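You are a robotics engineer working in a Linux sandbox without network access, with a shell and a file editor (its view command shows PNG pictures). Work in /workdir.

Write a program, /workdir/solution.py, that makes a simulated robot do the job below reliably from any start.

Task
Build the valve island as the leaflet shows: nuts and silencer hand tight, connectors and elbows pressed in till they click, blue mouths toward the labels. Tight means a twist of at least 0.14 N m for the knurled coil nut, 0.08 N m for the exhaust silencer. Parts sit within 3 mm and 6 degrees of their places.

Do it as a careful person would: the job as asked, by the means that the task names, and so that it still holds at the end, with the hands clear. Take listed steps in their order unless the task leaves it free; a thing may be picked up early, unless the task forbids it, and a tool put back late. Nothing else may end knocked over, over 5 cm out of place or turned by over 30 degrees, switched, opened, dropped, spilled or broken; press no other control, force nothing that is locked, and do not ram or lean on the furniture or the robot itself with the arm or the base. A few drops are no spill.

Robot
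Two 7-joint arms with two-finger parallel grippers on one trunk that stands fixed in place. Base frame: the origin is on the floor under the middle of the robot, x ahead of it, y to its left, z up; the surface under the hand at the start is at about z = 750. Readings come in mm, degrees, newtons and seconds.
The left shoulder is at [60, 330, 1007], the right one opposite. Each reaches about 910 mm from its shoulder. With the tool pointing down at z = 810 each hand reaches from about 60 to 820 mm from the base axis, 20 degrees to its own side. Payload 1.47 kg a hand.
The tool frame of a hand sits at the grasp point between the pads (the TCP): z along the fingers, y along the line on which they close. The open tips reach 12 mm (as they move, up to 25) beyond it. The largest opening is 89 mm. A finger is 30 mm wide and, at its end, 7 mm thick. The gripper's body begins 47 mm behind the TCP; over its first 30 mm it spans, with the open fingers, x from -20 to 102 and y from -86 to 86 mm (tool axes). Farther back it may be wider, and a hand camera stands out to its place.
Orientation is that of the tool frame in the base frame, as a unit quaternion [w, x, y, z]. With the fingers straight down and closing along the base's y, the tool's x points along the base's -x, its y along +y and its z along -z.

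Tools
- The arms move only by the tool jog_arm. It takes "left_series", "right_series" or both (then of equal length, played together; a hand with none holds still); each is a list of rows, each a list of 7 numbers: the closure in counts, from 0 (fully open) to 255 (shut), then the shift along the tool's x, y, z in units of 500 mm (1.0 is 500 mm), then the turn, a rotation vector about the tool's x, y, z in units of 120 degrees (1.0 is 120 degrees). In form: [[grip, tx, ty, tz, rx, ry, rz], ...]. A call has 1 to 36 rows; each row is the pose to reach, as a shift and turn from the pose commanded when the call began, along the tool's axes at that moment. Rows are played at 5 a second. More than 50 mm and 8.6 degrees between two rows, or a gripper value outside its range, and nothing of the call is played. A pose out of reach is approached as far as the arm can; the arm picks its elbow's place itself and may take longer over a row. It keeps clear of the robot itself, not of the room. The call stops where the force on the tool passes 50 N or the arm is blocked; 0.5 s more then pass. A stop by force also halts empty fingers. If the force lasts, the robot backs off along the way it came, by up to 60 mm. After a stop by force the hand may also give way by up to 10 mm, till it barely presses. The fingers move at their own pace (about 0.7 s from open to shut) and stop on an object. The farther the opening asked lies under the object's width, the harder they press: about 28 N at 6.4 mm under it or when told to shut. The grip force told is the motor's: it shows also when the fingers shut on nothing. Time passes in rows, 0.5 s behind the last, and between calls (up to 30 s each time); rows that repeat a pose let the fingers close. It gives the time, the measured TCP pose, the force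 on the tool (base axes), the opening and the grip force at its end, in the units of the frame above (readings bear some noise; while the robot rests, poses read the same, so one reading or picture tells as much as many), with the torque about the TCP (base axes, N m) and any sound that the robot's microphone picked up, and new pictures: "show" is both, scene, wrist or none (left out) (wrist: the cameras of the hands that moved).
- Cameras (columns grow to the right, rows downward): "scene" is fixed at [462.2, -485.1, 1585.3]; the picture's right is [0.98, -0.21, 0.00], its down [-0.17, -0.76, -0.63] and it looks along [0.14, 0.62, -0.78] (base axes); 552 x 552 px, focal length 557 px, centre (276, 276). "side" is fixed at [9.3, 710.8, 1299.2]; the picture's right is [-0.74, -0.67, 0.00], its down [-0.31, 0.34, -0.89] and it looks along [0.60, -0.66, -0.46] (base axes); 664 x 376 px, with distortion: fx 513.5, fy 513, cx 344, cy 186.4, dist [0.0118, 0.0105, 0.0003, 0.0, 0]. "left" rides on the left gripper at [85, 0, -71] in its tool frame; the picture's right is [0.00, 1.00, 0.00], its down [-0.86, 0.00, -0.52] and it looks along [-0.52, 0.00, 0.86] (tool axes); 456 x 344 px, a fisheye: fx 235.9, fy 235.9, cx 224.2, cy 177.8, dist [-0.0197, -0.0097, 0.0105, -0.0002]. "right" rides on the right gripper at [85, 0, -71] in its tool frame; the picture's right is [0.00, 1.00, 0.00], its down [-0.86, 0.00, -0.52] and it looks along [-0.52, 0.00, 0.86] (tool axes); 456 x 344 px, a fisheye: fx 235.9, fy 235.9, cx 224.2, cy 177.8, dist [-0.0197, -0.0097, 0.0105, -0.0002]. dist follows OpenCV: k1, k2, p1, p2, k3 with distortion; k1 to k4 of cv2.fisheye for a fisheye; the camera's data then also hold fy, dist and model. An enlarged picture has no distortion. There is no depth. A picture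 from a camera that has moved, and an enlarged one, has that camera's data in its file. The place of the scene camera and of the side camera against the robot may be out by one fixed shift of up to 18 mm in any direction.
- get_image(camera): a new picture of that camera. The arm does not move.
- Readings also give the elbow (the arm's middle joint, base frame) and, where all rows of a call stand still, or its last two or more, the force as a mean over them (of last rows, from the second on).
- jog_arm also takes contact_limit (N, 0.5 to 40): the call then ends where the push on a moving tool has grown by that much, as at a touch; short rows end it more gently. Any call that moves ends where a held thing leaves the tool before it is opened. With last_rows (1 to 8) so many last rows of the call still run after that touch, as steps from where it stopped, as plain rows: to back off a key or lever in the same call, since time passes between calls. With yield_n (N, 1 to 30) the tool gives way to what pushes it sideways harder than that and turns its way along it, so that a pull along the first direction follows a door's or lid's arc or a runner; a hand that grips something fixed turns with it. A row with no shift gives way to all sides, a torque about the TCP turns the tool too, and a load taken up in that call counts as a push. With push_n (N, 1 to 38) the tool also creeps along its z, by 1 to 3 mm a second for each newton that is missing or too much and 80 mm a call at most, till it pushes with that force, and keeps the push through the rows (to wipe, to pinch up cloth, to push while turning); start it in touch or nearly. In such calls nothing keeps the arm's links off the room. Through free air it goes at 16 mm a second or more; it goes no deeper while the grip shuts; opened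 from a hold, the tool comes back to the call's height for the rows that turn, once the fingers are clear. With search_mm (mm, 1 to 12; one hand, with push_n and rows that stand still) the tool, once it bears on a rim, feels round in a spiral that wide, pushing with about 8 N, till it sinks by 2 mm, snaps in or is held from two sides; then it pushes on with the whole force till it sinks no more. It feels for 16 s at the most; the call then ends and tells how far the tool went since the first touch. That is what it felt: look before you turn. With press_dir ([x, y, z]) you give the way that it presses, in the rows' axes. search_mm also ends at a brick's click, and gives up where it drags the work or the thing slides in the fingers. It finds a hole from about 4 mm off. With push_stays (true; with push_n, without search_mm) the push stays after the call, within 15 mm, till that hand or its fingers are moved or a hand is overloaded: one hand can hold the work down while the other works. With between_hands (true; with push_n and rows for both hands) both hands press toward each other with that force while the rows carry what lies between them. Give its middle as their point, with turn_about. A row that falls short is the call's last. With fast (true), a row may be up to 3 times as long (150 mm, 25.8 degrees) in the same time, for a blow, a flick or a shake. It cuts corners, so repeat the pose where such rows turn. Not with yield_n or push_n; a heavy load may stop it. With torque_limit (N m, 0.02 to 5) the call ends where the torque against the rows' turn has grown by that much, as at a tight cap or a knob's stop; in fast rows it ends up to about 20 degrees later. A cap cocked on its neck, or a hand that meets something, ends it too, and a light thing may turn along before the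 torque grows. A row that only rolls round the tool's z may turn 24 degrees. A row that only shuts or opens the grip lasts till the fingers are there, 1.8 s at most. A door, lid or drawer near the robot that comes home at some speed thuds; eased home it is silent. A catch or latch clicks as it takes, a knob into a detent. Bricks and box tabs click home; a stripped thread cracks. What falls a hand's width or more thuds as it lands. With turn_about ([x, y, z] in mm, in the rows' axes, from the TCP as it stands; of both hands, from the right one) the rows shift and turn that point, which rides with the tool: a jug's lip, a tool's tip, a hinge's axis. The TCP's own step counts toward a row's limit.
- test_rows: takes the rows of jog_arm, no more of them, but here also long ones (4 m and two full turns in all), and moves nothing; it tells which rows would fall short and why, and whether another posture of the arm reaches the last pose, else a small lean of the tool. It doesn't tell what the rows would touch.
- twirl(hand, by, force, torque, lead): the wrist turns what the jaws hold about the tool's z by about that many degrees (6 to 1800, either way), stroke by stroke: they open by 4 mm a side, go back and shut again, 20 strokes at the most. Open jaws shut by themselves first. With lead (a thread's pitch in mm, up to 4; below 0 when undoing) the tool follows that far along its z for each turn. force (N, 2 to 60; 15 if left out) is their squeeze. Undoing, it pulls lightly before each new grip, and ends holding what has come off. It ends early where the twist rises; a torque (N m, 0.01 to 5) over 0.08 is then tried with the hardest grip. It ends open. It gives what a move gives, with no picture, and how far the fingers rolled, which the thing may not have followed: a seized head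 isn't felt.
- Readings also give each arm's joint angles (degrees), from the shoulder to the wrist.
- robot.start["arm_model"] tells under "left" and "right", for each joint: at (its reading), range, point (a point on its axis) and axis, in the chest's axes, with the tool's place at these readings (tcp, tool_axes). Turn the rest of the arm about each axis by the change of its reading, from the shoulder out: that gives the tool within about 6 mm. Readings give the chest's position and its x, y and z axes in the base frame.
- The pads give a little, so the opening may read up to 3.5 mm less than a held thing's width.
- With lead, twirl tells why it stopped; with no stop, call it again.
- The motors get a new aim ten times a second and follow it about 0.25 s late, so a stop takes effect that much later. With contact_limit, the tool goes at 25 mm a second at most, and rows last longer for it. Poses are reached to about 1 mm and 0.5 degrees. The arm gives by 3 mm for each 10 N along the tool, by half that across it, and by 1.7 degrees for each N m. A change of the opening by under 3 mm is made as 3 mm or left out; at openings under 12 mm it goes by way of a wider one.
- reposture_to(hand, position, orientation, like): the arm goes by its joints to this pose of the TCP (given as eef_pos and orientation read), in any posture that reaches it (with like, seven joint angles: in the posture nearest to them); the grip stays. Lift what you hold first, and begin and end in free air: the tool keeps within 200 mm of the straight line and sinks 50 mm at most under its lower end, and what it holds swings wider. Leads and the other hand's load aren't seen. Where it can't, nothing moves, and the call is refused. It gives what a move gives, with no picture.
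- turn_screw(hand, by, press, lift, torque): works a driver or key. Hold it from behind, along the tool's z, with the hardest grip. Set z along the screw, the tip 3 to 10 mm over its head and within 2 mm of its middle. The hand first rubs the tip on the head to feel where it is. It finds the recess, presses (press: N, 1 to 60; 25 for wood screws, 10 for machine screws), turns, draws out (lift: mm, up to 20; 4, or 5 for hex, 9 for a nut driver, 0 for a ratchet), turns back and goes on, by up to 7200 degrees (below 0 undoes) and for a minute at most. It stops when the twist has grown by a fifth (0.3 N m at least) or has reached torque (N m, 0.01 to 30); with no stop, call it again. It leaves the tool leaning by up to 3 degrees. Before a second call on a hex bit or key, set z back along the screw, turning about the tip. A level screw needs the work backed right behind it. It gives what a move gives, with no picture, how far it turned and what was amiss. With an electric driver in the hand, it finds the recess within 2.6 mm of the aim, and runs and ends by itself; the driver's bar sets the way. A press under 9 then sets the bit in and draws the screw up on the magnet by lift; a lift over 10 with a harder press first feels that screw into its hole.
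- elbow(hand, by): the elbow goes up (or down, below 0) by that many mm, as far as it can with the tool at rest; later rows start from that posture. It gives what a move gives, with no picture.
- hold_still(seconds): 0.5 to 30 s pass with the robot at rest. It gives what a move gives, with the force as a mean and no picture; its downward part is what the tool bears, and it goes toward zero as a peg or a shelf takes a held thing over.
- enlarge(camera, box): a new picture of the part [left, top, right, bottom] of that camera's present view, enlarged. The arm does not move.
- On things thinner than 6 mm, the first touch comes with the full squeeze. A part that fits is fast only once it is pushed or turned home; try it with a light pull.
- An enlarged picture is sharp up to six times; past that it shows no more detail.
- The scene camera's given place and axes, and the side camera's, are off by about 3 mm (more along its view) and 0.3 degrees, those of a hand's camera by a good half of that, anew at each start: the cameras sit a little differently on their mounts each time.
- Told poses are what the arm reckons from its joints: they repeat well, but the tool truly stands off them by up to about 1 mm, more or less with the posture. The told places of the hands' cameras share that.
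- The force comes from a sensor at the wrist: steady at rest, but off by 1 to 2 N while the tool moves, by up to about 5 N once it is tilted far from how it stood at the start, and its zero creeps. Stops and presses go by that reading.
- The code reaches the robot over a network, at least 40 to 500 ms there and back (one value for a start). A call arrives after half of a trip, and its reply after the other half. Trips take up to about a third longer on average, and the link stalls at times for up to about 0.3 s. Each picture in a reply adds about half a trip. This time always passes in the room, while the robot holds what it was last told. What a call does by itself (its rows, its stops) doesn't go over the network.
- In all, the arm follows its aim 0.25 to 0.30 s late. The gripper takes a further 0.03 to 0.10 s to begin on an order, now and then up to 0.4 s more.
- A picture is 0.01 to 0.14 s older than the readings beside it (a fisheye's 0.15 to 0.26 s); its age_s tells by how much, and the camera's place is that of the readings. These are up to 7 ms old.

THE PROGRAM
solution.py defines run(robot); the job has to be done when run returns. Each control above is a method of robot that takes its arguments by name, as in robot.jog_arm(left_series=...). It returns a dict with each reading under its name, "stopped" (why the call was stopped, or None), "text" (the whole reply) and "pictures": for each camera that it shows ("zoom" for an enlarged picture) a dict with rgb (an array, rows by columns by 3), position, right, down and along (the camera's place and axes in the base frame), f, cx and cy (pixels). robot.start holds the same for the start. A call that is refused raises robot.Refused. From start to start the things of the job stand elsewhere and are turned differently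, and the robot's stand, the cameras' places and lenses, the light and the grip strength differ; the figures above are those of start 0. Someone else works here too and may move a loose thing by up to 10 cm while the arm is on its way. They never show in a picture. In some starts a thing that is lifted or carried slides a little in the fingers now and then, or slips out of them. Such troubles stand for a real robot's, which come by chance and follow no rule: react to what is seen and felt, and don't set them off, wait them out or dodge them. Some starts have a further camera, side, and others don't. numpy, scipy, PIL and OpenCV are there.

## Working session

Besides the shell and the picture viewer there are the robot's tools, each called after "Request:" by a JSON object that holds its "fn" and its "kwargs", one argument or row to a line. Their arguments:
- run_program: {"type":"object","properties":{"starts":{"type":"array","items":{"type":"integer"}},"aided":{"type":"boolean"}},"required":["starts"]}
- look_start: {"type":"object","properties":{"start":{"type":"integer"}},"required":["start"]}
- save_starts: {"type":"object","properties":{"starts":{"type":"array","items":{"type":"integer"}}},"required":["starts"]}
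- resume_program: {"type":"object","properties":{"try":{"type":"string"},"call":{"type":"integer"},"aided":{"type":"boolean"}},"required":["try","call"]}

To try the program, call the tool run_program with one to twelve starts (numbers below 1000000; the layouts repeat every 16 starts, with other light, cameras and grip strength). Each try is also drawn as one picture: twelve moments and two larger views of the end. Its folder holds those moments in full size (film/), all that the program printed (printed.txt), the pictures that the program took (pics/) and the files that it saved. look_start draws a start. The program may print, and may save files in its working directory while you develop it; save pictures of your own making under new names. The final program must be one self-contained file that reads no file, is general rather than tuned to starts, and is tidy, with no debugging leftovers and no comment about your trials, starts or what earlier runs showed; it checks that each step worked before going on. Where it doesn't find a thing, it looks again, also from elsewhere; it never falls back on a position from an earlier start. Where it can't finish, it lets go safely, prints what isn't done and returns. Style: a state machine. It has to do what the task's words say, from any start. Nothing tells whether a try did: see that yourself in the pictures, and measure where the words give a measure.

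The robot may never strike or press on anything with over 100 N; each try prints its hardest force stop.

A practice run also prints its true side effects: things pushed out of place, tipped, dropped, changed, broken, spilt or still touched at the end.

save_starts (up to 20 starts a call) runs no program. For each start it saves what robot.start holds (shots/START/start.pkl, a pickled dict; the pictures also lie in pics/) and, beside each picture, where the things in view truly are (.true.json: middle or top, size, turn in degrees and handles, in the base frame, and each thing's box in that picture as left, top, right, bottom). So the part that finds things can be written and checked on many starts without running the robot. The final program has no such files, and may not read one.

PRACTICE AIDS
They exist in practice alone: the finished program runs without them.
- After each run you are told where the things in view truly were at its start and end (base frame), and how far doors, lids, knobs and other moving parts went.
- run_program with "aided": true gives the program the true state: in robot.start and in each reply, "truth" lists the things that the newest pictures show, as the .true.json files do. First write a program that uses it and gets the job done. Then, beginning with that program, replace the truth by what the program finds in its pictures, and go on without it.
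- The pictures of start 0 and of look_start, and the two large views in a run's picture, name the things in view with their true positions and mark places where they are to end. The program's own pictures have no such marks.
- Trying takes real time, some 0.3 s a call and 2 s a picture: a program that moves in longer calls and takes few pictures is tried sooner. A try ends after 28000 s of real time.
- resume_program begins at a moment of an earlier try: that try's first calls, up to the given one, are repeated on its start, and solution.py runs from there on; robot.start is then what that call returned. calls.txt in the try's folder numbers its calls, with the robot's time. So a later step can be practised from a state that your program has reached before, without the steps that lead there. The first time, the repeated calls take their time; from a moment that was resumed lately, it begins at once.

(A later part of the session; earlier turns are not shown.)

```bash
cd /workdir; cat src/g_job.py
```

```text
# ------------------------------------------------------------------------------------------ the job

SURVEY = ((376, 1110, 0, 330), (511, 1090, 15, 560), (652, 1077, 30, 790))  # tool x, z and lean; the x looked at
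TOUCH, PRESS = 5.0, 28.0
STROKE = 300.0
MOST_MISSES, MOST_SETBACKS, MOST_TRANSFERS = 3, 9, 20   # for one part


class Setback(Exception):
    """A step didn't work out."""


def ensure(condition, trouble):
    if not condition:
        raise Setback(trouble)


class Job:
    """The state machine. Each state takes one step, checks it, and gives the state that follows."""

    def __init__(self, robot):
        self.robot = robot
        self.arms = [Arm(robot, hand) for hand in ("left", "right")]
        self.arm, self.world = self.arms[1], World()
        self.slot = self.transfer = self.target = None
        self.holding = self.calibrated = False
        self.setbacks = self.transfers = self.scans = self.looks = self.misses = 0
        self.failed_picks = []

    def run(self):
        state = self.survey
        while state:
            try:
                state = state()
            except (Setback, self.robot.Refused) as trouble:
                print(f"{state.__name__}: {trouble}")
                self.setbacks += 1
                state = self.recover if self.setbacks < MOST_SETBACKS + 5 else None
        faults = [f"{slot.kind.name} {'not fast' if slot.filled else 'not in place'}" for slot in self.world.slots
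                  if not (slot.filled and (slot.fast or slot.kind is COIL))]
        print("Not done: " + ", ".join(faults) if faults else "The valve island is built.")

    # Getting about

    def use(self, arm):
        if arm is not self.arm:
            self.park()
            self.arm = arm

    def park(self):
        self.travel(np.r_[PARKED, np.clip(self.arm.joints[6], -160, 160)])

    def travel(self, joints):
        arm, opening = self.arm, round(self.arm.width)
        cloud = [hand_points(opening), finger_points(opening)]
        if self.holding:
            cloud.append(carry(self.transfer.held, self.transfer.part.kind.points))
        route = Room(self.world.heights()).route(arm, joints, np.concatenate(cloud))
        ensure(route, "there is no clear way")
        rise, stops, sink = route
        ensure((rise < 1 or arm.lift(rise)) and all(map(arm.swing, stops)) and (sink < 1 or arm.lift(-sink)),
               "the arm was stopped on its way")

    def go(self, pose, near=None):
        (joints,), reached = self.arm.postures([pose], near, easy=False)
        ensure(reached, "the pose is out of reach")
        self.travel(joints)

    def go_high(self, x, z, lean):
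        """Goes high over the table, in each scan a little elsewhere."""
        aside = (265, 335, 195)[self.scans % 3]
        self.go(shift(x, aside * self.arm.side, z) @ turn(-lean * Y) @ turn(180 * Z) @ DOWN)

    def scan(self):
        """Pictures of the whole table from above."""
        views = []
        for arm in sorted(self.arms, key=lambda arm: arm is not self.arm):
            self.use(arm)
            for x, z, lean, ahead in SURVEY:
                self.go_high(x, z, lean)
                if arm.opening < WIDEST:
                    arm.grip(WIDEST)
                views += [arm.look((ahead, y * arm.side, TABLE), 170) for y in (130, 400)]
        self.scans += 1
        return views

    def views_round(self, point, half, height):
        """Pictures of the point from as nearly above as the arm gets, with the hand turned to three sides."""
        arm, room = self.arm, Room(self.world.heights())
        for share in (0, 0.15, 0.3, 0.5, 0.75, 1):
            over = shift(*point + share * arm.homeward(point))
            poses = [over @ yaw @ DOWN @ shift(-35, 0, -height) for yaw in yaws(360, 20)]
            joints, good = Planner.workable(arm, np.array(poses), room)
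            if good.sum() > 9:
                break
        joints = joints[good][joints[good, 6].argsort()]
        ensure(len(joints), "the place can't be looked at")
        chosen = np.linspace(0, len(joints) - 1, 7).round().astype(int)[1::2]
        views = []
        for posture in joints[chosen[::1 if arm.joints[6] < 0 else -1]]:
            self.travel(posture)
            views.append(arm.look(point, half))
        return views

    def use_nearest(self, point):
        self.use(min(self.arms, key=lambda arm: norm(arm.shoulder - point) - 60 * (arm is self.arm)))

    def look_round(self, point, half=160):
        self.use_nearest(point)
        self.arm.grip(WIDEST)
        views = self.views_round(point, half, 220)
        self.world.examine(views, point)
        return views

    def planner(self):
        return Planner(self.world, self.arms, self.arm, self.world.manifold @ self.slot.seat, self.failed_picks)

    # Finding things

    def survey(self):
        views = self.scan()
        ensure(self.world.map_out(views), "the manifold or the holder strip wasn't found")
        for view in views:
            self.world.update(view)
        return self.calibrate

    def calibrate(self):
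        """Finds how each camera really sits on its hand, and the exact places of the manifold and the strip."""
        world = self.world
        for arm in sorted(self.arms, key=lambda arm: arm is not self.arm):
            self.use(arm)
            self.calibrate_camera()
        middle = carry(world.strip, 84 * X)
        self.use_nearest(middle)
        views = self.views_round(middle, 120, 170)
        others = world.loose_solids()
        strip = fit(STRIP, world.strip, views, others, (3, 3, 0.5, 0, 0, 2), shift(*middle), (6, 4, 2, 1.5, 1))[0]
        strip = best_fit(fit(END_HOLES, way, views, others + placed(STRIP, way), (0.3, 0.3, 0, 0, 0, 0), reaches=(1, 1))
                         for way in (strip, strip @ shift(168) @ turn(180 * Z)))[0]
        world.strip = at_height(strip, STRIP_TOP)
        world.settle()
        world.examine(views, middle)
        self.calibrated = True
        return self.choose

    def calibrate_camera(self):
        """The manifold, seen from three sides, and the shut fingers correct the camera in turn."""
        arm, world = self.arm, self.world
        views = self.views_round(world.middle, 135, 190)
        self.go_high(*SURVEY[-1][:3])
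        arm.grip(0)
        close = arm.look(carry(arm.pose, 15 * Z), 30)
        close.gripper = []
        arm.grip(WIDEST)
        known = views, world.loose_solids(), (3, 3, 0.5, 0, 0, 1), shift(*world.middle)

        def right_way_round(pose):
            ways = pose, pose @ shift(176, -4) @ turn(180 * Z)
            return best_fit(fit(MANIFOLD + FIXTURE, way, *known, (5, 3, 2, 1.5, 1)) for way in ways)

        pose = right_way_round(world.manifold)[0]
        for spread in ((1.5, 1.5, 1.5, 0.2, 0.2, 0.2), (0, 0, 0, 0.4, 0.4, 0.2)):
            pose = fit(MANIFOLD + FIXTURE, at_height(pose, PLATE_TOP), *known, (5, 3, 2, 1.5, 1, 1), spread)[0]
            pose, support = right_way_round(pose)
            ensure(support > 0.4, "the manifold wasn't seen well enough")
            seen, support = fit(SHUT_FINGERS, close.tool, [close], [], (0.8, 0.8, 0, 0, 0, 0), close.tool, (3, 2, 1, 1))
            ensure(support > 0.4, "the fingers weren't seen well enough")
            arm.camera.correction = inv(seen) @ close.tool @ arm.camera.correction
        world.fixture = world.manifold = at_height(pose, PLATE_TOP)
        world.settle()
        world.examine(views, world.middle)

    def search(self):
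        """Looks the whole table over, and more closely at the manifold and where the last part was taken."""
        world = self.world
        world.riddles = []
        for view in self.scan():
            world.update(view)
        self.look_round(world.middle)
        if self.transfer and norm(self.transfer.part.middle - world.middle) > 120:
            self.look_round(self.transfer.part.middle)
        return self.choose

    def look_closer(self):
        """Looks from several sides at the nearest thing that a single picture didn't make out."""
        self.look_round(min(self.world.riddles, key=lambda spot: norm(spot - self.world.middle)))
        return self.choose

    def choose(self):
        world = self.world
        slot = next((slot for slot in world.slots if not slot.filled), None)
        if slot is None:
            return self.review
        if slot is not self.slot:
            self.slot, self.transfers, self.setbacks, self.failed_picks = slot, 0, 0, []
        self.transfers, self.looks = self.transfers + 1, 0
        if self.transfers > MOST_TRANSFERS:
            return self.withdraw
        planner = self.planner()
        self.transfer = (planner.plan([part for part in world.loose if world.is_on_manifold(part)])
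                         or planner.plan([part for part in world.loose if part.kind is slot.kind]))
        if self.transfer:
            return self.reach
        self.transfers += 1
        self.failed_picks = []
        return self.look_closer if world.riddles else self.search

    # Taking a part

    def approach(self):
        transfer = self.transfer
        self.use(transfer.arm)
        self.arm.grip(transfer.grasp.opening)
        self.go(shift(z=APPROACH) @ transfer.pick, transfer.joints)

    def reach(self):
        """Goes over the part, looks at it from close by, and plans again from what that shows; twice at the most."""
        self.approach()
        self.looks += 1
        world, arm, transfer = self.world, self.arm, self.transfer
        sought = transfer.part
        if not sought.lodged:
            world.loose.remove(sought)
        view = arm.look(sought.middle, 65)
        world.update(view)
        found = [part for part in world.loose if part.kind is sought.kind and norm(part.middle - sought.middle) < 20]
        if not found:
            self.look_round(sought.middle)
            return self.choose
        for part in found:
            if part.kind is NUT and part.level and part.up[2]:
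                part.pose = flat_nut(view, part.middle)
        self.transfer = self.planner().plan(found)
        if not self.transfer:
            return self.choose
        if not (self.transfer.arm is arm and is_near(self.transfer.pick, transfer.pick, 15, 25)
                and abs(self.transfer.joints - arm.joints).max() < 60):
            if self.looks < 2:
                return self.reach
            self.approach()
        return self.shove if self.transfer.place == "aside" else self.grasp

    def descend(self):
        arm, transfer = self.arm, self.transfer
        self.failed_picks.append(transfer.pick)
        arm.opening = transfer.grasp.opening
        arm.move_exactly(shift(z=APPROACH - 15) @ transfer.pick)
        arm.move(transfer.pick, stride=5, contact_limit=TOUCH)
        ensure(arm.pose[2, 3] < transfer.pick[2, 3] + 2.5, "the fingers met something on their way down")

    def shove(self):
        arm, transfer = self.arm, self.transfer
        self.descend()
        arm.move(transfer.tool_over_goal(0), stride=3, contact_limit=2 * TOUCH)
        back = (transfer.part.pose - transfer.goal)[:3, 3]
        arm.move(shift(*3 * back / norm(back)) @ arm.aim)
        ensure(arm.lift(APPROACH, stride=5, contact_limit=2 * TOUCH), "the hand didn't come free")
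        self.look_round(carry(transfer.goal, transfer.part.kind.middle))
        return self.choose

    def grasp(self):
        arm, transfer = self.arm, self.transfer
        self.descend()
        arm.grip(0)
        self.check_grip()
        held = inv(arm.pose) @ transfer.pick @ transfer.held
        transfer.held = shift(*(held - transfer.held)[:3, 3] * (1, 0, 1)) @ transfer.held
        ensure(arm.lift(18, stride=5, contact_limit=12), "the part didn't come free")
        self.failed_picks.pop()
        self.world.loose.remove(transfer.part)
        self.holding = True
        return self.carry

    def check_grip(self):
        ensure(abs(self.arm.width - self.transfer.grasp.width + 0.5) < 3.5, "the part isn't held as it should be")

    def carry(self):
        transfer = self.transfer
        self.check_grip()
        self.go(transfer.tool_over_goal(transfer.hover), transfer.goal_joints)
        self.check_grip()
        self.misses = self.arm.clicks = 0
        self.slot.fast = False
        return self.align

    # Putting it in place

    def align(self):
        """Measures, in one picture, how the part lies in the fingers and where its goal is."""
        arm, world, transfer = self.arm, self.world, self.transfer
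        kind = transfer.part.kind
        view = arm.look(carry(arm.pose @ transfer.held, kind.middle) - transfer.hover / 2 * Z, 60)
        self.check_grip()
        if transfer.place != "table":
            self.measure_hold(view)
        view.gripper += placed(kind.shroud, arm.pose @ transfer.held)
        if transfer.place == "seat":
            seat = self.measure_seat(view)
            transfer.goal = shift(*seat[:3, 3]) @ turn(yaw_of(transfer.goal) * Z) if kind.turns else seat
        elif transfer.place == "hole":
            strip, support = fit(STRIP, world.strip, [view], world.loose_solids(), (1.5, 1.5, 0.6, 0, 0, 0.5),
                                 shift(*transfer.goal[:3, 3]))
            ensure(support > 0.3, "the strip wasn't seen")
            transfer.goal = at_height(strip @ inv(world.strip) @ transfer.goal, strip[2, 3] - kind.sink)
            world.strip = at_height(strip, STRIP_TOP)
        world.update(view)
        ensure(all(norm(part.middle - carry(transfer.goal, kind.middle)) > kind.radius + 15 for part in world.loose),
               "another part lies in the way")
        ensure(Room(world.heights()).clear(carry(self.tool_at_goal(), hand_points(transfer.grasp.opening)), 2, 2),
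               "there is no room for the hand")
        return self.lower

    def measure_hold(self, view):
        """The part lies about as it was taken (an elbow leans in the strip), unless a slid part fits the picture better."""
        transfer = self.transfer
        kind, others = transfer.part.kind, self.world.fixed_solids() + self.world.loose_solids()
        pads = view.tool @ shift(z=finger_tip(transfer.grasp.width) - 8)
        level = pads @ turn(np.degrees(np.arcsin(transfer.pick[2, 0])) * -Y)
        expected = view.tool @ transfer.held
        spread = 1, 0.3, 0.2 + self.misses, 0, 1.5 * (kind is ELBOW and transfer.place == "seat"), 0.5
        pose, support = fit(kind.solids, expected, [view], others, spread, level, (2.5, 1.5, 1))
        if support < 0.8:
            slides = [pads @ shift(x) @ turn(pitch * Y) @ inv(pads) @ expected
                      for x, pitch in ((0, 0), (-6, 0), (6, 0), (0, -15), (0, 15))]
            known = [view], others, (3, 0.3, 3, 0, 6, 0.5), pads, (4, 4, 2.5, 1.5, 1)
            slid, better = best_fit(fit(kind.solids, slide, *known) for slide in slides)
            if better > support + 0.12:
                pose, support = slid, better
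        ensure(support > 0.4, "the part wasn't seen in the fingers")
        transfer.held = inv(view.tool) @ pose
        planned = inv(transfer.grasp.tool) @ shift(*kind.middle)
        threaded = transfer.place == "seat" and kind.turns
        ensure(is_near(transfer.held @ shift(*kind.middle), planned, 7, 4 if threaded else 12),
               "the part has slid in the fingers")

    def measure_seat(self, view):
        """The seat's pose; a connector's goes by the coil that it plugs onto."""
        world, slot = self.world, self.slot
        others = world.surroundings() + world.loose_solids()
        about = shift(*(world.manifold @ slot.seat)[:3, 3])
        pose, support = fit(world.island(slot), world.manifold, [view], others, (1.5, 1.5, 0.6, 0, 0, 0.4), about)
        ensure(support > 0.3, "the manifold wasn't seen")
        world.manifold = at_height(pose, PLATE_TOP)
        if slot.kind is not CONNECTOR:
            return pose @ slot.seat
        coil = next(other for other in world.slots if other.kind is COIL and other.seat[0, 3] == slot.seat[0, 3])
        base = fit(COIL.solids, pose @ coil.seat, [view], world.fixed_solids(coil), (0.5, 0.5, 0, 0, 0, 1.5))[0]
        return base @ inv(coil.seat) @ slot.seat

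    def tool_at_goal(self):
        """A part with a thread is turned about an upright tool, whichever way it leans in the fingers."""
        transfer = self.transfer
        if transfer.place != "seat" or not transfer.part.kind.turns:
            return transfer.tool_over_goal(0)
        tool = transfer.goal @ transfer.grasp.tool
        return shift(*(transfer.goal - tool @ transfer.held)[:3, 3]) @ tool

    def lower(self):
        """Lowers the part till it touches; the height tells whether it has gone in or stands on a rim."""
        arm, transfer = self.arm, self.transfer
        kind = transfer.part.kind
        self.target = self.tool_at_goal()
        arm.move_exactly(shift(z=transfer.entry + (15 if transfer.place == "table" else 5)) @ self.target)
        beyond = {"seat": 1.5, "hole": 0, "table": 5}[transfer.place]
        arm.move(shift(z=-beyond) @ self.target, stride=1.3, contact_limit=TOUCH if kind.turns else 2 * TOUCH)
        self.check_grip()
        if transfer.place == "table":
            return self.release
        return self.next_step(self.height() < transfer.entry + 3)

    def feel(self):
        """Feels round for the hole, again on each ledge that the part comes down on."""
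        before = self.height()
        self.arm.feel_round()
        self.check_grip()
        return self.next_step(self.height() < before - 2)

    def next_step(self, hopeful):
        """The state that suits the height at which the part bears."""
        if self.transfer.place == "seat" and self.height() <= self.slot.kind.bite:
            return self.fasten
        if self.transfer.place == "hole" and self.height() <= 2.5:
            return self.release
        return self.feel if hopeful else self.back_off

    def height(self):
        """How far the part stands over its goal."""
        return self.arm.pose[2, 3] - self.target[2, 3]

    def back_off(self):
        """Draws the part out for another attempt."""
        arm, transfer = self.arm, self.transfer
        self.misses += 1
        if not arm.move(shift(z=transfer.hover - self.height()) @ arm.pose, stride=5, contact_limit=2 * TOUCH):
            return self.unjam if transfer.place == "seat" and self.misses <= MOST_MISSES else self.release
        ensure(self.misses < MOST_MISSES, "the part doesn't go in")
        return self.align

    def unjam(self):
        """Lets a part that has jammed in its seat settle, and takes it again with the hand straight over the seat."""
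        arm = self.arm
        arm.grip(self.transfer.grasp.opening)
        arm.move(shift(z=max(self.height(), 1)) @ self.target, stride=2)
        arm.grip(0)
        self.check_grip()
        arm.move(self.target, stride=1.3, contact_limit=TOUCH)
        return self.fasten

    def fasten(self):
        kind = self.slot.kind
        return self.press if kind.clicks else self.screw if kind.turns else self.release

    def press(self):
        """Presses the part in till it clicks."""
        arm = self.arm
        for force in (PRESS, PRESS + 10):
            arm.lift(-self.height() - 18, stride=1.0, contact_limit=force)
            arm.move(arm.pose)
            if arm.clicks:
                self.slot.fast = True
                return self.release
        return self.back_off

    def screw(self):
        """Turns the part down stroke by stroke, till it has twice borne more than its twist."""
        arm, kind = self.arm, self.slot.kind
        self.holding = False
        strokes, borne = round(kind.turns * 360 / STROKE), 0
        for stroke in range(strokes + 9):
            axis, fast = self.transfer.held[0, 3] * (stroke == 0), stroke > strokes + 3
            if not arm.roll(min(self.wrist_room(), STROKE), 1, axis, fast, torque_limit=1.15 * kind.twist):
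                borne += 1
                if borne == 2:
                    self.slot.fast = True
                    return self.release
                arm.roll(min(self.wrist_room(), 180), axis=axis)
            self.regrip()
        raise Setback("the thread doesn't get tight")

    def wrist_room(self):
        return 165 - self.arm.joints[6] * self.arm.screw_sense

    def regrip(self):
        """Lets go, turns back on the seat's axis, and takes the part again."""
        arm, transfer = self.arm, self.transfer
        arm.grip(transfer.grasp.opening)
        upright = turn(yaw_of(arm.aim @ inv(transfer.grasp.tool)) * Z)
        arm.move(shift(*transfer.goal[:3, 3] + 1.3 * Z) @ upright @ transfer.grasp.tool)
        arm.roll(self.wrist_room() - STROKE)
        arm.grip(0)
        self.check_grip()

    def release(self):
        arm, transfer = self.arm, self.transfer
        arm.grip(transfer.grasp.opening)
        self.holding = False
        if transfer.place != "seat":
            self.world.loose.append(transfer.settled())
        ensure(arm.lift(APPROACH - 10, stride=12), "the hand didn't come free")
        return self.inspect if transfer.place == "seat" else self.choose

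    def inspect(self):
        slot = self.slot
        view = self.arm.look(carry(self.world.manifold @ slot.seat, slot.kind.middle), 60)
        self.measure_seat(view)
        ensure(self.sits_well(slot, [view]), "the part doesn't sit in its place")
        slot.filled = True
        return self.choose

    def sits_well(self, slot, views):
        seat = self.world.manifold @ slot.seat
        pose, support = fit(slot.kind.solids, seat, views, self.world.fixed_solids(slot) + self.world.loose_solids(),
                            (0.3, 0.3, 2, 0.5, 0.5, 3 * bool(slot.kind.period)))
        return support > 0.35 and is_near(seat, pose, 2.8, 6)

    # Setbacks and the end

    def recover(self):
        """Empties the hand, takes it up, and looks for what may have moved."""
        arm, transfer = self.arm, self.transfer
        if self.holding and arm.width > 4:
            return self.put_down
        self.holding = False
        if transfer and arm.opening < transfer.grasp.opening:
            arm.grip(transfer.grasp.opening)
        for share in (0, 0.2, 0.4):
            if arm.pose[2, 3] < TABLE + 130:
                above = shift(*share * arm.homeward(arm.pose[:3, 3])) @ at_height(arm.pose, TABLE + 140)
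                arm.move(above, stride=5, contact_limit=PRESS)
        if self.setbacks >= MOST_SETBACKS:
            return self.withdraw
        return self.search if self.calibrated else self.survey

    def put_down(self):
        """Takes a part that can't be fitted as it is held back to the table; failing that, sets it down on the spot."""
        arm = self.arm
        transfer = self.setbacks < MOST_SETBACKS + 2 and self.planner().to_table(self.transfer)
        if transfer:
            transfer.grasp = replace(transfer.grasp, width=arm.width + 0.5)
            self.transfer = transfer
            return self.carry
        arm.lift(TABLE + 25 - arm.pose[2, 3], stride=5, contact_limit=TOUCH)
        self.holding = False
        return self.recover

    def review(self):
        """Looks the island over once more; the coils are hidden under the parts that they bear."""
        world = self.world
        views = self.look_round(world.middle + 20 * Z, 130)
        world.manifold = fit(world.island(), world.manifold, views, world.surroundings(), (1.5, 1.5, 0.6, 0, 0, 0.4),
                             shift(*world.middle))[0]
        for slot in world.slots:
            slot.filled = slot.kind is COIL or self.sits_well(slot, views)
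        return self.withdraw

    def withdraw(self):
        self.park()


def run(robot):
    Job(robot).run()
```

```bash
cd /workdir; cat src/e_arm.py src/f_plan.py
```

```text
# ------------------------------------------------------------------------------------------ arms

WIDEST = 88.9
PARKED = (-25, -42, 0, 144, 0, 78)
EASY_RANGE = (-170, -110, -30, 30, -125, 12, -168), (170, 112, 30, 160, 125, 170, 168)


class Camera:
    """A hand's camera: its lens, its told place on the tool, what that is off by, and how it sees the table."""

    def __init__(self, picture, tool):
        self.focal, self.centre = picture["f"], np.array([picture["cx"], picture["cy"]])
        self.size = np.array(picture["rgb"].shape[1::-1])
        self.mount = inv(tool) @ frame_of(picture["right"], picture["down"], picture["along"], picture["position"])
        self.correction = np.eye(4)
        self.table = np.array([-0.46, -0.14, 4.7], np.float32)

    def box(self, tool, point, half):
        """The part of the fisheye picture that shows this far round the point."""
        local = carry(inv(tool @ self.mount), point)
        aside = norm(local[:2]) + 1e-6
        pixel = self.centre + self.focal * np.arctan2(aside, local[2]) * local[:2] / aside
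        reach = np.clip(self.focal * np.arctan(half / norm(local)), 40, 130)
        pixel = np.clip(pixel, reach, self.size - reach)
        return [int(value) for value in (*(pixel - reach), *(pixel + reach))]


class Arm:
    """One arm with its gripper and its camera."""

    def __init__(self, robot, hand):
        self.robot, self.hand = robot, hand
        self.side = 1 if hand == "left" else -1
        self.kinematics = Kinematics(robot.start, hand)
        self.screw_sense = np.sign(self.kinematics.axes[6] @ self.kinematics.tool[:3, 2])
        self.shoulder = self.kinematics.points[0]
        self.parked_hand = self.kinematics.forward(np.r_[PARKED, 0])[0][0, :3, 3]
        self.clicks = 0
        self.read(robot.start)
        self.aim, self.opening = self.pose, WIDEST
        self.camera = Camera(robot.start["pictures"][hand], self.pose)

    def read(self, reply):
        self.reply = reply
        self.pose = shift(*reply[self.hand + "_eef_pos"])
        self.pose[:3, :3] = Rotation.from_quat(np.roll(reply[self.hand + "_orientation"], -1)).as_matrix()
        self.joints = np.array(reply[self.hand + "_joint angles"])
        self.width = reply[self.hand + "_gripper_width"]
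        self.clicks += "snap" in reply.get("text", "")

    def homeward(self, point):
        """The level way from the point to where this arm works best."""
        return (450 * X + 250 * self.side * Y - point) * (1, 1, 0)

    def postures(self, poses, near=None, easy=True):
        """The postures for these poses of the tool, and whether each is one that the arm can take, or work in easily."""
        poses, model = np.array(poses), self.kinematics
        seeds = np.zeros((len(poses), 7)) + ((0, 15, 0, 105, 0, 55, 0) if near is None else near)
        if near is None:
            wrist = carry(poses, [-240 * Z])[:, 0] - model.points[0]
            seeds[:, 0] = np.degrees(np.arctan2(wrist[:, 1], wrist[:, 0])) * model.axes[0, 2]
            tools, _, axes = model.forward(seeds)
            seeds[:, 6] = (turn_vector(poses @ inv(tools)) * axes[:, 6]).sum(1)
        joints, reached = model.inverse(poses, seeds, upright=near is None)
        low, high = EASY_RANGE if easy else (model.low, model.high)
        return joints, reached & ((joints >= low) & (joints <= high)).all(1)

    def play(self, steps, **limits):
        """Plays rows of shifts and turns from the present aim; tells whether they ran to their end."""
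        closure = float(np.clip(255 * (1 - self.opening / WIDEST), 0, 255))
        rows = [[closure, *map(float, np.divide(step, [500] * 3 + [120] * 3))] for step in steps]
        self.read(self.robot.jog_arm(**{self.hand + "_series": rows}, **limits))
        stop, end = self.reply["stopped"] or "", self.aim @ nudge(steps[-1])
        done = not stop and "out of reach" not in self.reply["text"] and "push_n" not in limits
        if "on the row's line" in stop:
            line, gone = (end - self.aim)[:3, 3], (self.pose - self.aim)[:3, 3]
            self.aim = shift(*line * (line @ gone) / (line @ line + 1e-9) - gone) @ self.pose
        else:
            self.aim = end if done else self.pose
        return done

    def move(self, pose, stride=40, **limits):
        """Goes straight to the pose; tells whether nothing stopped it."""
        way = inv(self.aim) @ pose
        way = np.r_[way[:3, 3], turn_vector(way)]
        count = int(np.clip(np.ceil(max(norm(way[:3]) / stride, norm(way[3:]) / 7)), 1, 35))
        return self.play([way * min(row / count, 1) for row in range(1, count + 2)], **limits)

    def move_exactly(self, pose):
        """Goes to the pose, a second time if it lands farther off than the arm's scatter explains."""
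        if self.move(pose) and norm((pose - self.pose)[:2, 3]) > 1:
            self.aim = self.pose
            self.move(pose)

    def feel_round(self):
        """Bears down lightly and circles till what is held sinks in."""
        self.play([np.zeros(6)] * 2, push_n=4, search_mm=3, press_dir=(-self.pose[2, :3]).tolist())

    def lift(self, height, stride=40, **limits):
        return self.move(shift(z=height) @ self.aim, stride, **limits)

    def roll(self, angle, lead=0.0, axis=0.0, fast=False, **limits):
        """Turns about a line along the tool's z, at this x, and follows a thread's lead."""
        angles = np.linspace(0, angle, int(abs(angle) // (25.5 if fast else 23.5)) + 2)[1:]
        return self.play([np.r_[axis * X - carry(turn(step * Z), axis * X) + lead * step / 360 * Z, step * Z]
                          for step in angles], fast=fast, **limits)

    def grip(self, opening):
        self.opening = opening
        self.play([np.zeros(6)] * 2)

    def swing(self, joints):
        """Goes to the posture by the joints; tells whether nothing stopped it."""
        start = self.joints
        hops = int(abs(joints - start).max() // 130) + 1
        for hop in range(1, hops + 1):
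            like = start + (joints - start) * hop / hops
            pose = self.kinematics.forward(like)[0][0]
            try:
                self.read(self.robot.reposture_to(
                    hand=self.hand, position=pose[:3, 3].tolist(), like=like.tolist(),
                    orientation=np.roll(Rotation.from_matrix(pose[:3, :3]).as_quat(), 1).tolist()))
                self.aim = self.pose if self.reply["stopped"] else pose
            except self.robot.Refused:
                self.follow(like)
            if self.reply["stopped"]:
                return False
        return True

    def follow(self, joints):
        """Leads the tool along the way that it takes when the joints go to the posture."""
        count = int(abs(joints - self.joints).max() // 30) + 1
        for pose in self.kinematics.forward(np.linspace(self.joints, joints, count + 1)[1:])[0]:
            if not self.move(pose):
                break

    def look(self, point, half):
        """A picture of this far round the point, taken once the arm has come to rest."""
        self.read(self.robot.hold_still(seconds=0.8))
        reply = self.robot.enlarge(camera=self.hand, box=self.camera.box(self.pose, point, half))
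        return View(reply["pictures"]["zoom"], self.pose, self.width, self.camera)


# ------------------------------------------------------------------------------------------ planning

APPROACH = 60.0


def box_points(boxes, spacing):
    """Points on the surfaces of the boxes."""
    clouds = []
    for box in boxes:
        axes = [np.linspace(low, high, int((high - low) / spacing) + 2) for low, high in box]
        points = np.array(list(product(*axes)))
        clouds.append(points[((points == points.min(0)) | (points == points.max(0))).any(1)])
    return np.concatenate(clouds)


@lru_cache
def finger_points(opening):
    boxes = finger_boxes(opening)
    return box_points(boxes[:3] + boxes[5:8], 4)


@lru_cache
def hand_points(opening):
    boxes = finger_boxes(opening)
    return box_points(boxes[3:5] + boxes[8:] + HAND_BOXES, 13)


class Room:
    """The free space over the table, from a height map."""

    def __init__(self, heights):
        self.heights, self.maps = heights, {}

    def clear(self, points, aside, above):
        """For each set of points, whether they all keep these distances from everything."""
        if aside not in self.maps:
            self.maps[aside] = cv2.dilate(self.heights, np.ones((2 * round(aside / CELL) + 1,) * 2, np.uint8))
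        return (points[..., 2] > self.maps[aside][cells_of(points)] + above).all(-1)

    def takes_hand(self, tools, grasp, margin=2):
        """For each pose of the tool, whether there is room for the hand and, given a margin, for its fingers."""
        free = self.clear(carry(tools, hand_points(grasp.opening)), 6, 5)
        for opening in () if margin is None else (grasp.width, grasp.opening):
            free[free] = self.clear(carry(tools[free], finger_points(opening)), margin, 0.4)
        return free

    def takes_arm(self, arm, joints):
        """For each posture, whether the links keep off the room and off the other arm, which is parked."""
        tools, points, _ = arm.kinematics.forward(joints)
        wrist, elbow = points[:, [5]], points[:, [3]]
        links = np.concatenate([carry(tools, [-100 * Z, -200 * Z, -245 * Z]), wrist + (elbow - wrist) * np.c_[0:1:5j]], 1)
        mirrored = links[..., :2] * (1, -1)
        apart = (norm(mirrored - arm.shoulder[:2]) > 240) & (norm(mirrored - arm.parked_hand[:2]) > 210)
        return self.clear(links[:, 1:], 54, 54) & apart.all(1)

    def route(self, arm, joints, cloud):
        """The lowest way to the posture that keeps clear: how far to rise, the postures to pass, how far to sink."""
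        levels = TABLE + np.array([50, 65, 80, 100, 130, 180, 240, 300])
        ends = []
        for pose, near in ((arm.aim, arm.joints), (arm.kinematics.forward(joints)[0][0], joints)):
            rises = np.unique(np.maximum(levels - carry(pose, cloud)[:, 2].min(), 0))
            poses = np.array([shift(z=rise) @ pose for rise in rises])
            postures, reached = arm.postures(poses, near, easy=False)
            ends.append(list(compress(zip(rises, postures), reached & self.clear(carry(poses, cloud), 12, 12))))
        pairs = sorted(product(*ends), key=lambda pair: pair[0][0] + pair[1][0])
        for shrug, ((rise, first), (sink, last)) in product((0, 7, 15), pairs):
            raised = np.eye(7)[1] * -shrug
            stops = [first + raised, last + raised, last] if shrug else [last]
            way = np.concatenate([np.linspace(start, end, int(abs(end - start).max() // 2) + 4)
                                  for start, end in zip([first] + stops, stops)])
            if self.takes_arm(arm, way).all() and self.clear(carry(arm.kinematics.forward(way)[0], cloud), 12, 12).all():
                return rise, stops, sink
        return None


@dataclass(eq=False)
class Grasp:
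    tool: np.ndarray      # the tool's pose in the part's frame
    width: float
    then_up: np.ndarray   # the side of the part that is up when it is set down
    penalty: float = 0.0
    gap: float = 4.0      # between the part and each open finger
    skew: float = 0.0     # the hand comes down turned by this much, and the part turns as the jaws shut

    @property
    def opening(self):
        return round(self.width + 2 * self.gap + abs(self.skew) / 2)


@dataclass(eq=False)
class Transfer:
    """One way of a part in a hand: from where it lies to its seat, to a hole of the strip, or to the table."""
    arm: Arm
    part: Part
    grasp: Grasp
    held: np.ndarray      # the part's pose in the tool's frame
    pick: np.ndarray      # the tool's pose
    joints: np.ndarray
    cost: float
    place: str = None     # "seat", "hole" or "table"; "aside" where a finger only pushes the part
    goal: np.ndarray = None
    goal_joints: np.ndarray = None

    @property
    def entry(self):
        """How far over its goal the part may first meet something."""
        return {"seat": self.part.kind.entry, "hole": self.part.kind.sink, "table": 0}[self.place]

    @property
    def hover(self):
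        """The height over its goal from which the part is aimed; over the table it clears what may lie there."""
        return self.entry + (50 if self.place == "table" else 20)

    def tool_over_goal(self, height):
        return shift(z=height) @ self.goal @ inv(self.held)

    def settled(self):
        """The part as it comes to rest when it is let go at the goal."""
        kind = self.part.kind
        floor = {"hole": STRIP_TOP - kind.depth, "table": TABLE}[self.place]
        return Part(kind, shift(z=floor - carry(self.goal, kind.points)[:, 2].min()) @ self.goal)


def tool_at(tips, approach, camera_side, width):
    return frame_of(camera_side, np.cross(approach, camera_side), approach, tips - approach * finger_tip(width))


def cos_sin(angle):
    return np.cos(np.radians(angle)), np.sin(np.radians(angle))


def fitting_grasps(kind):
    """Grasps from above with which an upright part can be put on its seat."""
    y, z, best = kind.hold
    width, grasps = kind.pinches[0][1], []
    for side, lean in product((best, -best) if kind.period == 360 else (best,), kind.leans):
        cos, sin = cos_sin(lean)
        grasps.append(Grasp(tool_at(np.array([0, y, z]), sin * Y - cos * Z, side * (cos * Y + sin * Z), width), width, Z,
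                            200 * (side != best) + 15 * lean))
    return grasps


def tipping_grasps(kind, up):
    """Slanted grasps whose finger tips just clear the table both before and after a quarter turn of the part."""
    grasps = []
    sides = [Z] if not up[2] else [side for side in kind.rests if not side[2]]
    for then_up, (lean, camera, penalty) in product(sides, ((30, 1, 0), (60, -1, 60))):
        across, (cos, sin) = np.cross(up, then_up), cos_sin(lean)
        middle, width = kind.pinches[abs(across).argmax()]
        tips = (up * ((kind.points @ up).min() + 16 * sin) + across * (across @ middle)
                + then_up * ((kind.points @ then_up).min() + kind.sink * then_up[2] + 16 * cos))
        grasps.append(Grasp(tool_at(tips, -cos * up - sin * then_up, camera * (cos * then_up - sin * up), width),
                            width, then_up, penalty))
    return grasps


def shifting_grasps(kind, up):
    """Grasps from above, across either level axis, that leave the part as it lies."""
    grasps = []
    floor, top = (kind.points @ up).min(), (kind.points @ up).max()
    for across, (middle, width) in zip((X, Y, Z), kind.pinches):
        along = np.cross(up, across)
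        for lean, aside, higher, camera in product((0, -14, 14, -26, 26), (0, -4, 4, -8, 8), (0, 2.2, 4.8), (1, -1)):
            cos, sin = cos_sin(lean)
            approach = -cos * up - sin * along
            depth = up @ middle - max(floor + 1.8 + 13 * abs(sin), top - 22) - higher
            if along.any() and depth > 1.2 - 8 * abs(sin):
                tool = tool_at(middle + approach * depth / cos + along * aside, approach,
                               camera * (cos * along - sin * up), width)
                penalty = 3 * abs(lean) + 10 * abs(aside) + 20 * higher + 2 * width
                grasps += [Grasp(tool, width, up, penalty + 100 * (4 - gap) + 20 * abs(skew), gap, skew)
                           for gap, skew in product((4, 2.5), (0, -8, 8, -15, 15))]
    return grasps


def pushing_fingers(part, way):
    """Upright poses of the tool with one finger just behind the part, edge on or flat on, each with its opening."""
    points, across = carry(part.pose, part.kind.points), np.cross(Z, way)
    behind, floor = ((part.middle - points) @ way).max() + 4, points[:, 2].min()
    for (camera, depth), opening, finger, aside, height in product(
            ((way, 16), (-way, 16), (across, 10), (-across, 10)), (0, 32, 88), (1, -1), (0, -3, 3),
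            np.arange(floor + 2, part.middle[2] + 5, 2.5)):
        tips = (part.middle - way * (behind + depth) + across * aside) * (1, 1, 0) + height * Z
        tool = tool_at(tips, -Z, camera, opening) @ shift(y=finger * (opening / 2 + 3.5) * bool(opening))
        yield tool, Grasp(inv(part.pose) @ tool, opening, part.up, opening + 10 * (abs(aside) + height - floor), gap=0)


def strain(joints):
    """A cost for stretched, folded or twisted postures."""
    low, high = np.transpose([(-60, 55), (-90, 48), (-90, 90), (55, 145), (-55, 55), (30, 180), (-155, 155)])
    return 4 * abs(joints - joints.clip(low, high)).sum(1)


class Planner:
    """Finds the next transfer that brings a part nearer to the seat."""

    def __init__(self, world, arms, busy, seat, failed):
        self.world, self.arms, self.busy, self.seat, self.failed = world, arms, busy, seat, failed

    def plan(self, parts):
        for way in (self.advance, self.shift_aside, self.clear_away, self.shove):
            for part in sorted(parts, key=lambda part: (-part.up[2], norm(part.middle - self.busy.pose[:3, 3]))):
                transfer = way(part, Room(self.world.heights(part)))
                if transfer:
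                    return transfer
        return None

    def advance(self, part, room):
        """Fits an upright part, or turns one that isn't by a quarter."""
        if part.lodged:
            return None
        if part.up[2] > 0:
            return self.to_seat(self.picks(part, fitting_grasps(part.kind), room), room)
        return self.to_rest(self.picks(part, tipping_grasps(part.kind, part.up), room), room)

    def shift_aside(self, part, room, onward=True):
        """Lays a part where there is room to go on with it."""
        grasps = shifting_grasps(part.kind, part.up)
        return self.to_rest(self.picks(part, grasps, room) or self.picks(part, grasps, room, margin=0), room, onward)

    def clear_away(self, part, room):
        return self.shift_aside(part, room, onward=False)

    def shove(self, part, room):
        """Pushes a hemmed-in part with one finger to where it can be taken, if possible without a fall."""
        core = carry(part.pose, part.kind.middle + 0.6 * part.kind.skin[0])
        grasps, floor = shifting_grasps(part.kind, part.up), carry(part.pose, part.kind.points)[:, 2].min()
        pushes, whole_room = [], Room(self.world.heights())
        for length, yaw in product((20, 35, 50, 70), yaws(360, 30)):
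            way = (self.world.manifold @ yaw)[:3, 0]
            steps = np.array([shift(*way * step) for step in np.arange(5, length + 1, 5)])
            end = carry(steps[-1], part.middle)
            if room.clear(carry(steps, core), 0, -1).all() and self.world.table[cells_of(end)]:
                pushes.append((length + 40 * (room.heights[cells_of(end)] < floor - 15), way, steps))
        for _, way, steps in sorted(pushes, key=lambda push: push[0]):
            options = [(tool, grasp) for tool, grasp in pushing_fingers(part, way)
                       if whole_room.takes_hand(tool[None], grasp)[0] and room.takes_hand(steps @ tool, grasp).all()]
            picks, moved = self.starts(part, options, room), Part(part.kind, steps[-1] @ part.pose)
            if picks and (not part.level or self.picks(moved, grasps, room)):
                return replace(min(picks, key=lambda pick: pick.cost), place="aside", goal=moved.pose)
        return None

    @staticmethod
    def workable(arm, tools, room):
        """The postures for these poses of the tool, and whether the arm can come down to each from above."""
        joints, good = arm.postures(tools)
        if good.any():
            good[good] = arm.postures(shift(z=APPROACH) @ tools[good], joints[good])[1] & room.takes_arm(arm, joints[good])
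        return joints, good

    def picks(self, part, grasps, room, margin=2):
        """The best few ways to take the part, from the first batch of these grasps that has any."""
        spins = np.arange(0, 360, part.kind.period or 20) if part.up[2] else [0]
        grasps, batch = sorted(grasps, key=lambda grasp: grasp.penalty), 200 // len(spins)
        for first in range(0, len(grasps), batch):
            options = []
            for grasp in grasps[first:first + batch]:
                skewed = shift(*part.middle) @ turn(grasp.skew * Z) @ shift(*-part.middle) @ part.pose
                tools = skewed @ np.array([turn(spin * Z) for spin in spins]) @ grasp.tool
                tools = tools[abs(tools[:, 2, 1]) < 0.15]
                options += [(tool, grasp) for tool in tools[room.takes_hand(tools, grasp, margin)]]
            picks = self.starts(part, options, room)
            if picks:
                return picks
        return []

    def starts(self, part, options, room):
        """For each arm, the best few of these pairs of a tool pose and a grasp that haven't failed before."""
        options = [option for option in options if not any(is_near(option[0], other, 5, 12) for other in self.failed)]
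        picks = []
        for arm in self.arms if options else ():
            joints, good = self.workable(arm, np.array([tool for tool, _ in options]), room)
            costs = 0.5 * abs(joints - arm.joints).max(1) + strain(joints) + 40 * (arm is not self.busy)
            picks += sorted((Transfer(arm, part, grasp, inv(grasp.tool), tool, posture, cost + grasp.penalty)
                             for (tool, grasp), posture, cost in compress(zip(options, joints, costs), good)),
                            key=lambda pick: pick.cost)[:4]
        return picks

    def endings(self, pick, goals, place, room):
        """The transfers to those of the goals that the arm can reach."""
        tools = np.array(goals) @ inv(pick.held)
        free = room.takes_hand(tools, pick.grasp, None if place == "seat" else 2)
        if not free.any():
            return []
        joints, good = self.workable(pick.arm, tools[free], room)
        costs = pick.cost + 0.5 * abs(joints - pick.joints).max(1) + strain(joints)
        if place == "seat" and pick.part.kind.turns:
            costs += 3 * abs(joints[:, 6] * pick.arm.screw_sense + 135)
        return [replace(pick, place=place, goal=goal, goal_joints=posture, cost=cost)
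                for goal, posture, cost in compress(zip(compress(goals, free), joints, costs), good)]

    def to_seat(self, picks, room):
        transfers = []
        for pick in picks:
            goals = [self.seat @ yaw for yaw in yaws(360 if pick.part.kind.turns else 0, 20)]
            transfers += self.endings(pick, goals, "seat", room)
        return min(transfers, key=lambda transfer: transfer.cost, default=None)

    def to_rest(self, picks, room, onward=True):
        """The best transfer to a hole of the strip or a free spot; if asked, one from which the part can go on."""
        if not picks:
            return None
        part = picks[0].part
        kind, spots = part.kind, self.free_spots(part, room)
        holes = [self.world.strip @ shift(x, 0, -kind.sink) for x in kind.holes
                 if room.clear(grid(carry(self.world.strip, x * X), 8, 2).reshape(-1, 3), 0, -1)]
        for first in range(0, len(spots), 4):
            transfers = []
            for pick in picks:
                if not (kind.holes and pick.grasp.then_up[2] > 0):
                    drop = max(-kind.sink, 0) * (pick.grasp.then_up[2] > part.up[2])
                    goals = [shift(*spot + drop * Z) @ yaw @ kind.resting(pick.grasp.then_up)
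                             for spot in spots[first:first + 4] for yaw in yaws(360, 30)]
                    transfers += self.endings(pick, goals, "table", room)
                elif holes and first == 0:
                    transfers += self.endings(pick, [hole @ yaw for hole in holes for yaw in yaws(360, 15)], "hole", room)
            for transfer in sorted(transfers, key=lambda transfer: transfer.cost)[:12]:
                if not onward or self.advance(transfer.settled(), room):
                    return transfer
        return None

    def to_table(self, transfer):
        """A new ending for a part in the hand: a free spot, with the same side up as when it was taken."""
        room, part = Room(self.world.heights()), transfer.part
        pick = replace(transfer, held=inv(transfer.grasp.tool), joints=transfer.arm.joints)
        for spot in self.free_spots(part, room):
            goals = [shift(*spot + 3 * Z) @ yaw @ part.kind.resting(part.up) for yaw in yaws(360, 30)]
            transfers = self.endings(pick, goals, "table", room)
            if transfers:
                return min(transfers, key=lambda transfer: transfer.cost)
        return None

    def free_spots(self, part, room):
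        """Bare places of the table, well apart, the handiest first."""
        bare = np.uint8((room.heights <= TABLE) & self.world.table)
        space = cv2.distanceTransform(bare, cv2.DIST_L2, 5)[::10, ::10] * CELL
        spots, space = CELLS[::10, ::10][space > part.kind.radius + 22], space[space > part.kind.radius + 22]
        costs = (0.5 * norm(spots - part.middle) + 0.5 * norm(spots - self.seat[:3, 3]) + abs(spots[:, 0] - 490)
                 + 3 * np.maximum(80 - space, 0))
        chosen = []
        for spot in spots[costs.argsort()]:
            if len(chosen) < 16 and all(norm(spot - other) > 50 for other in chosen):
                chosen.append(spot)
        return chosen
```

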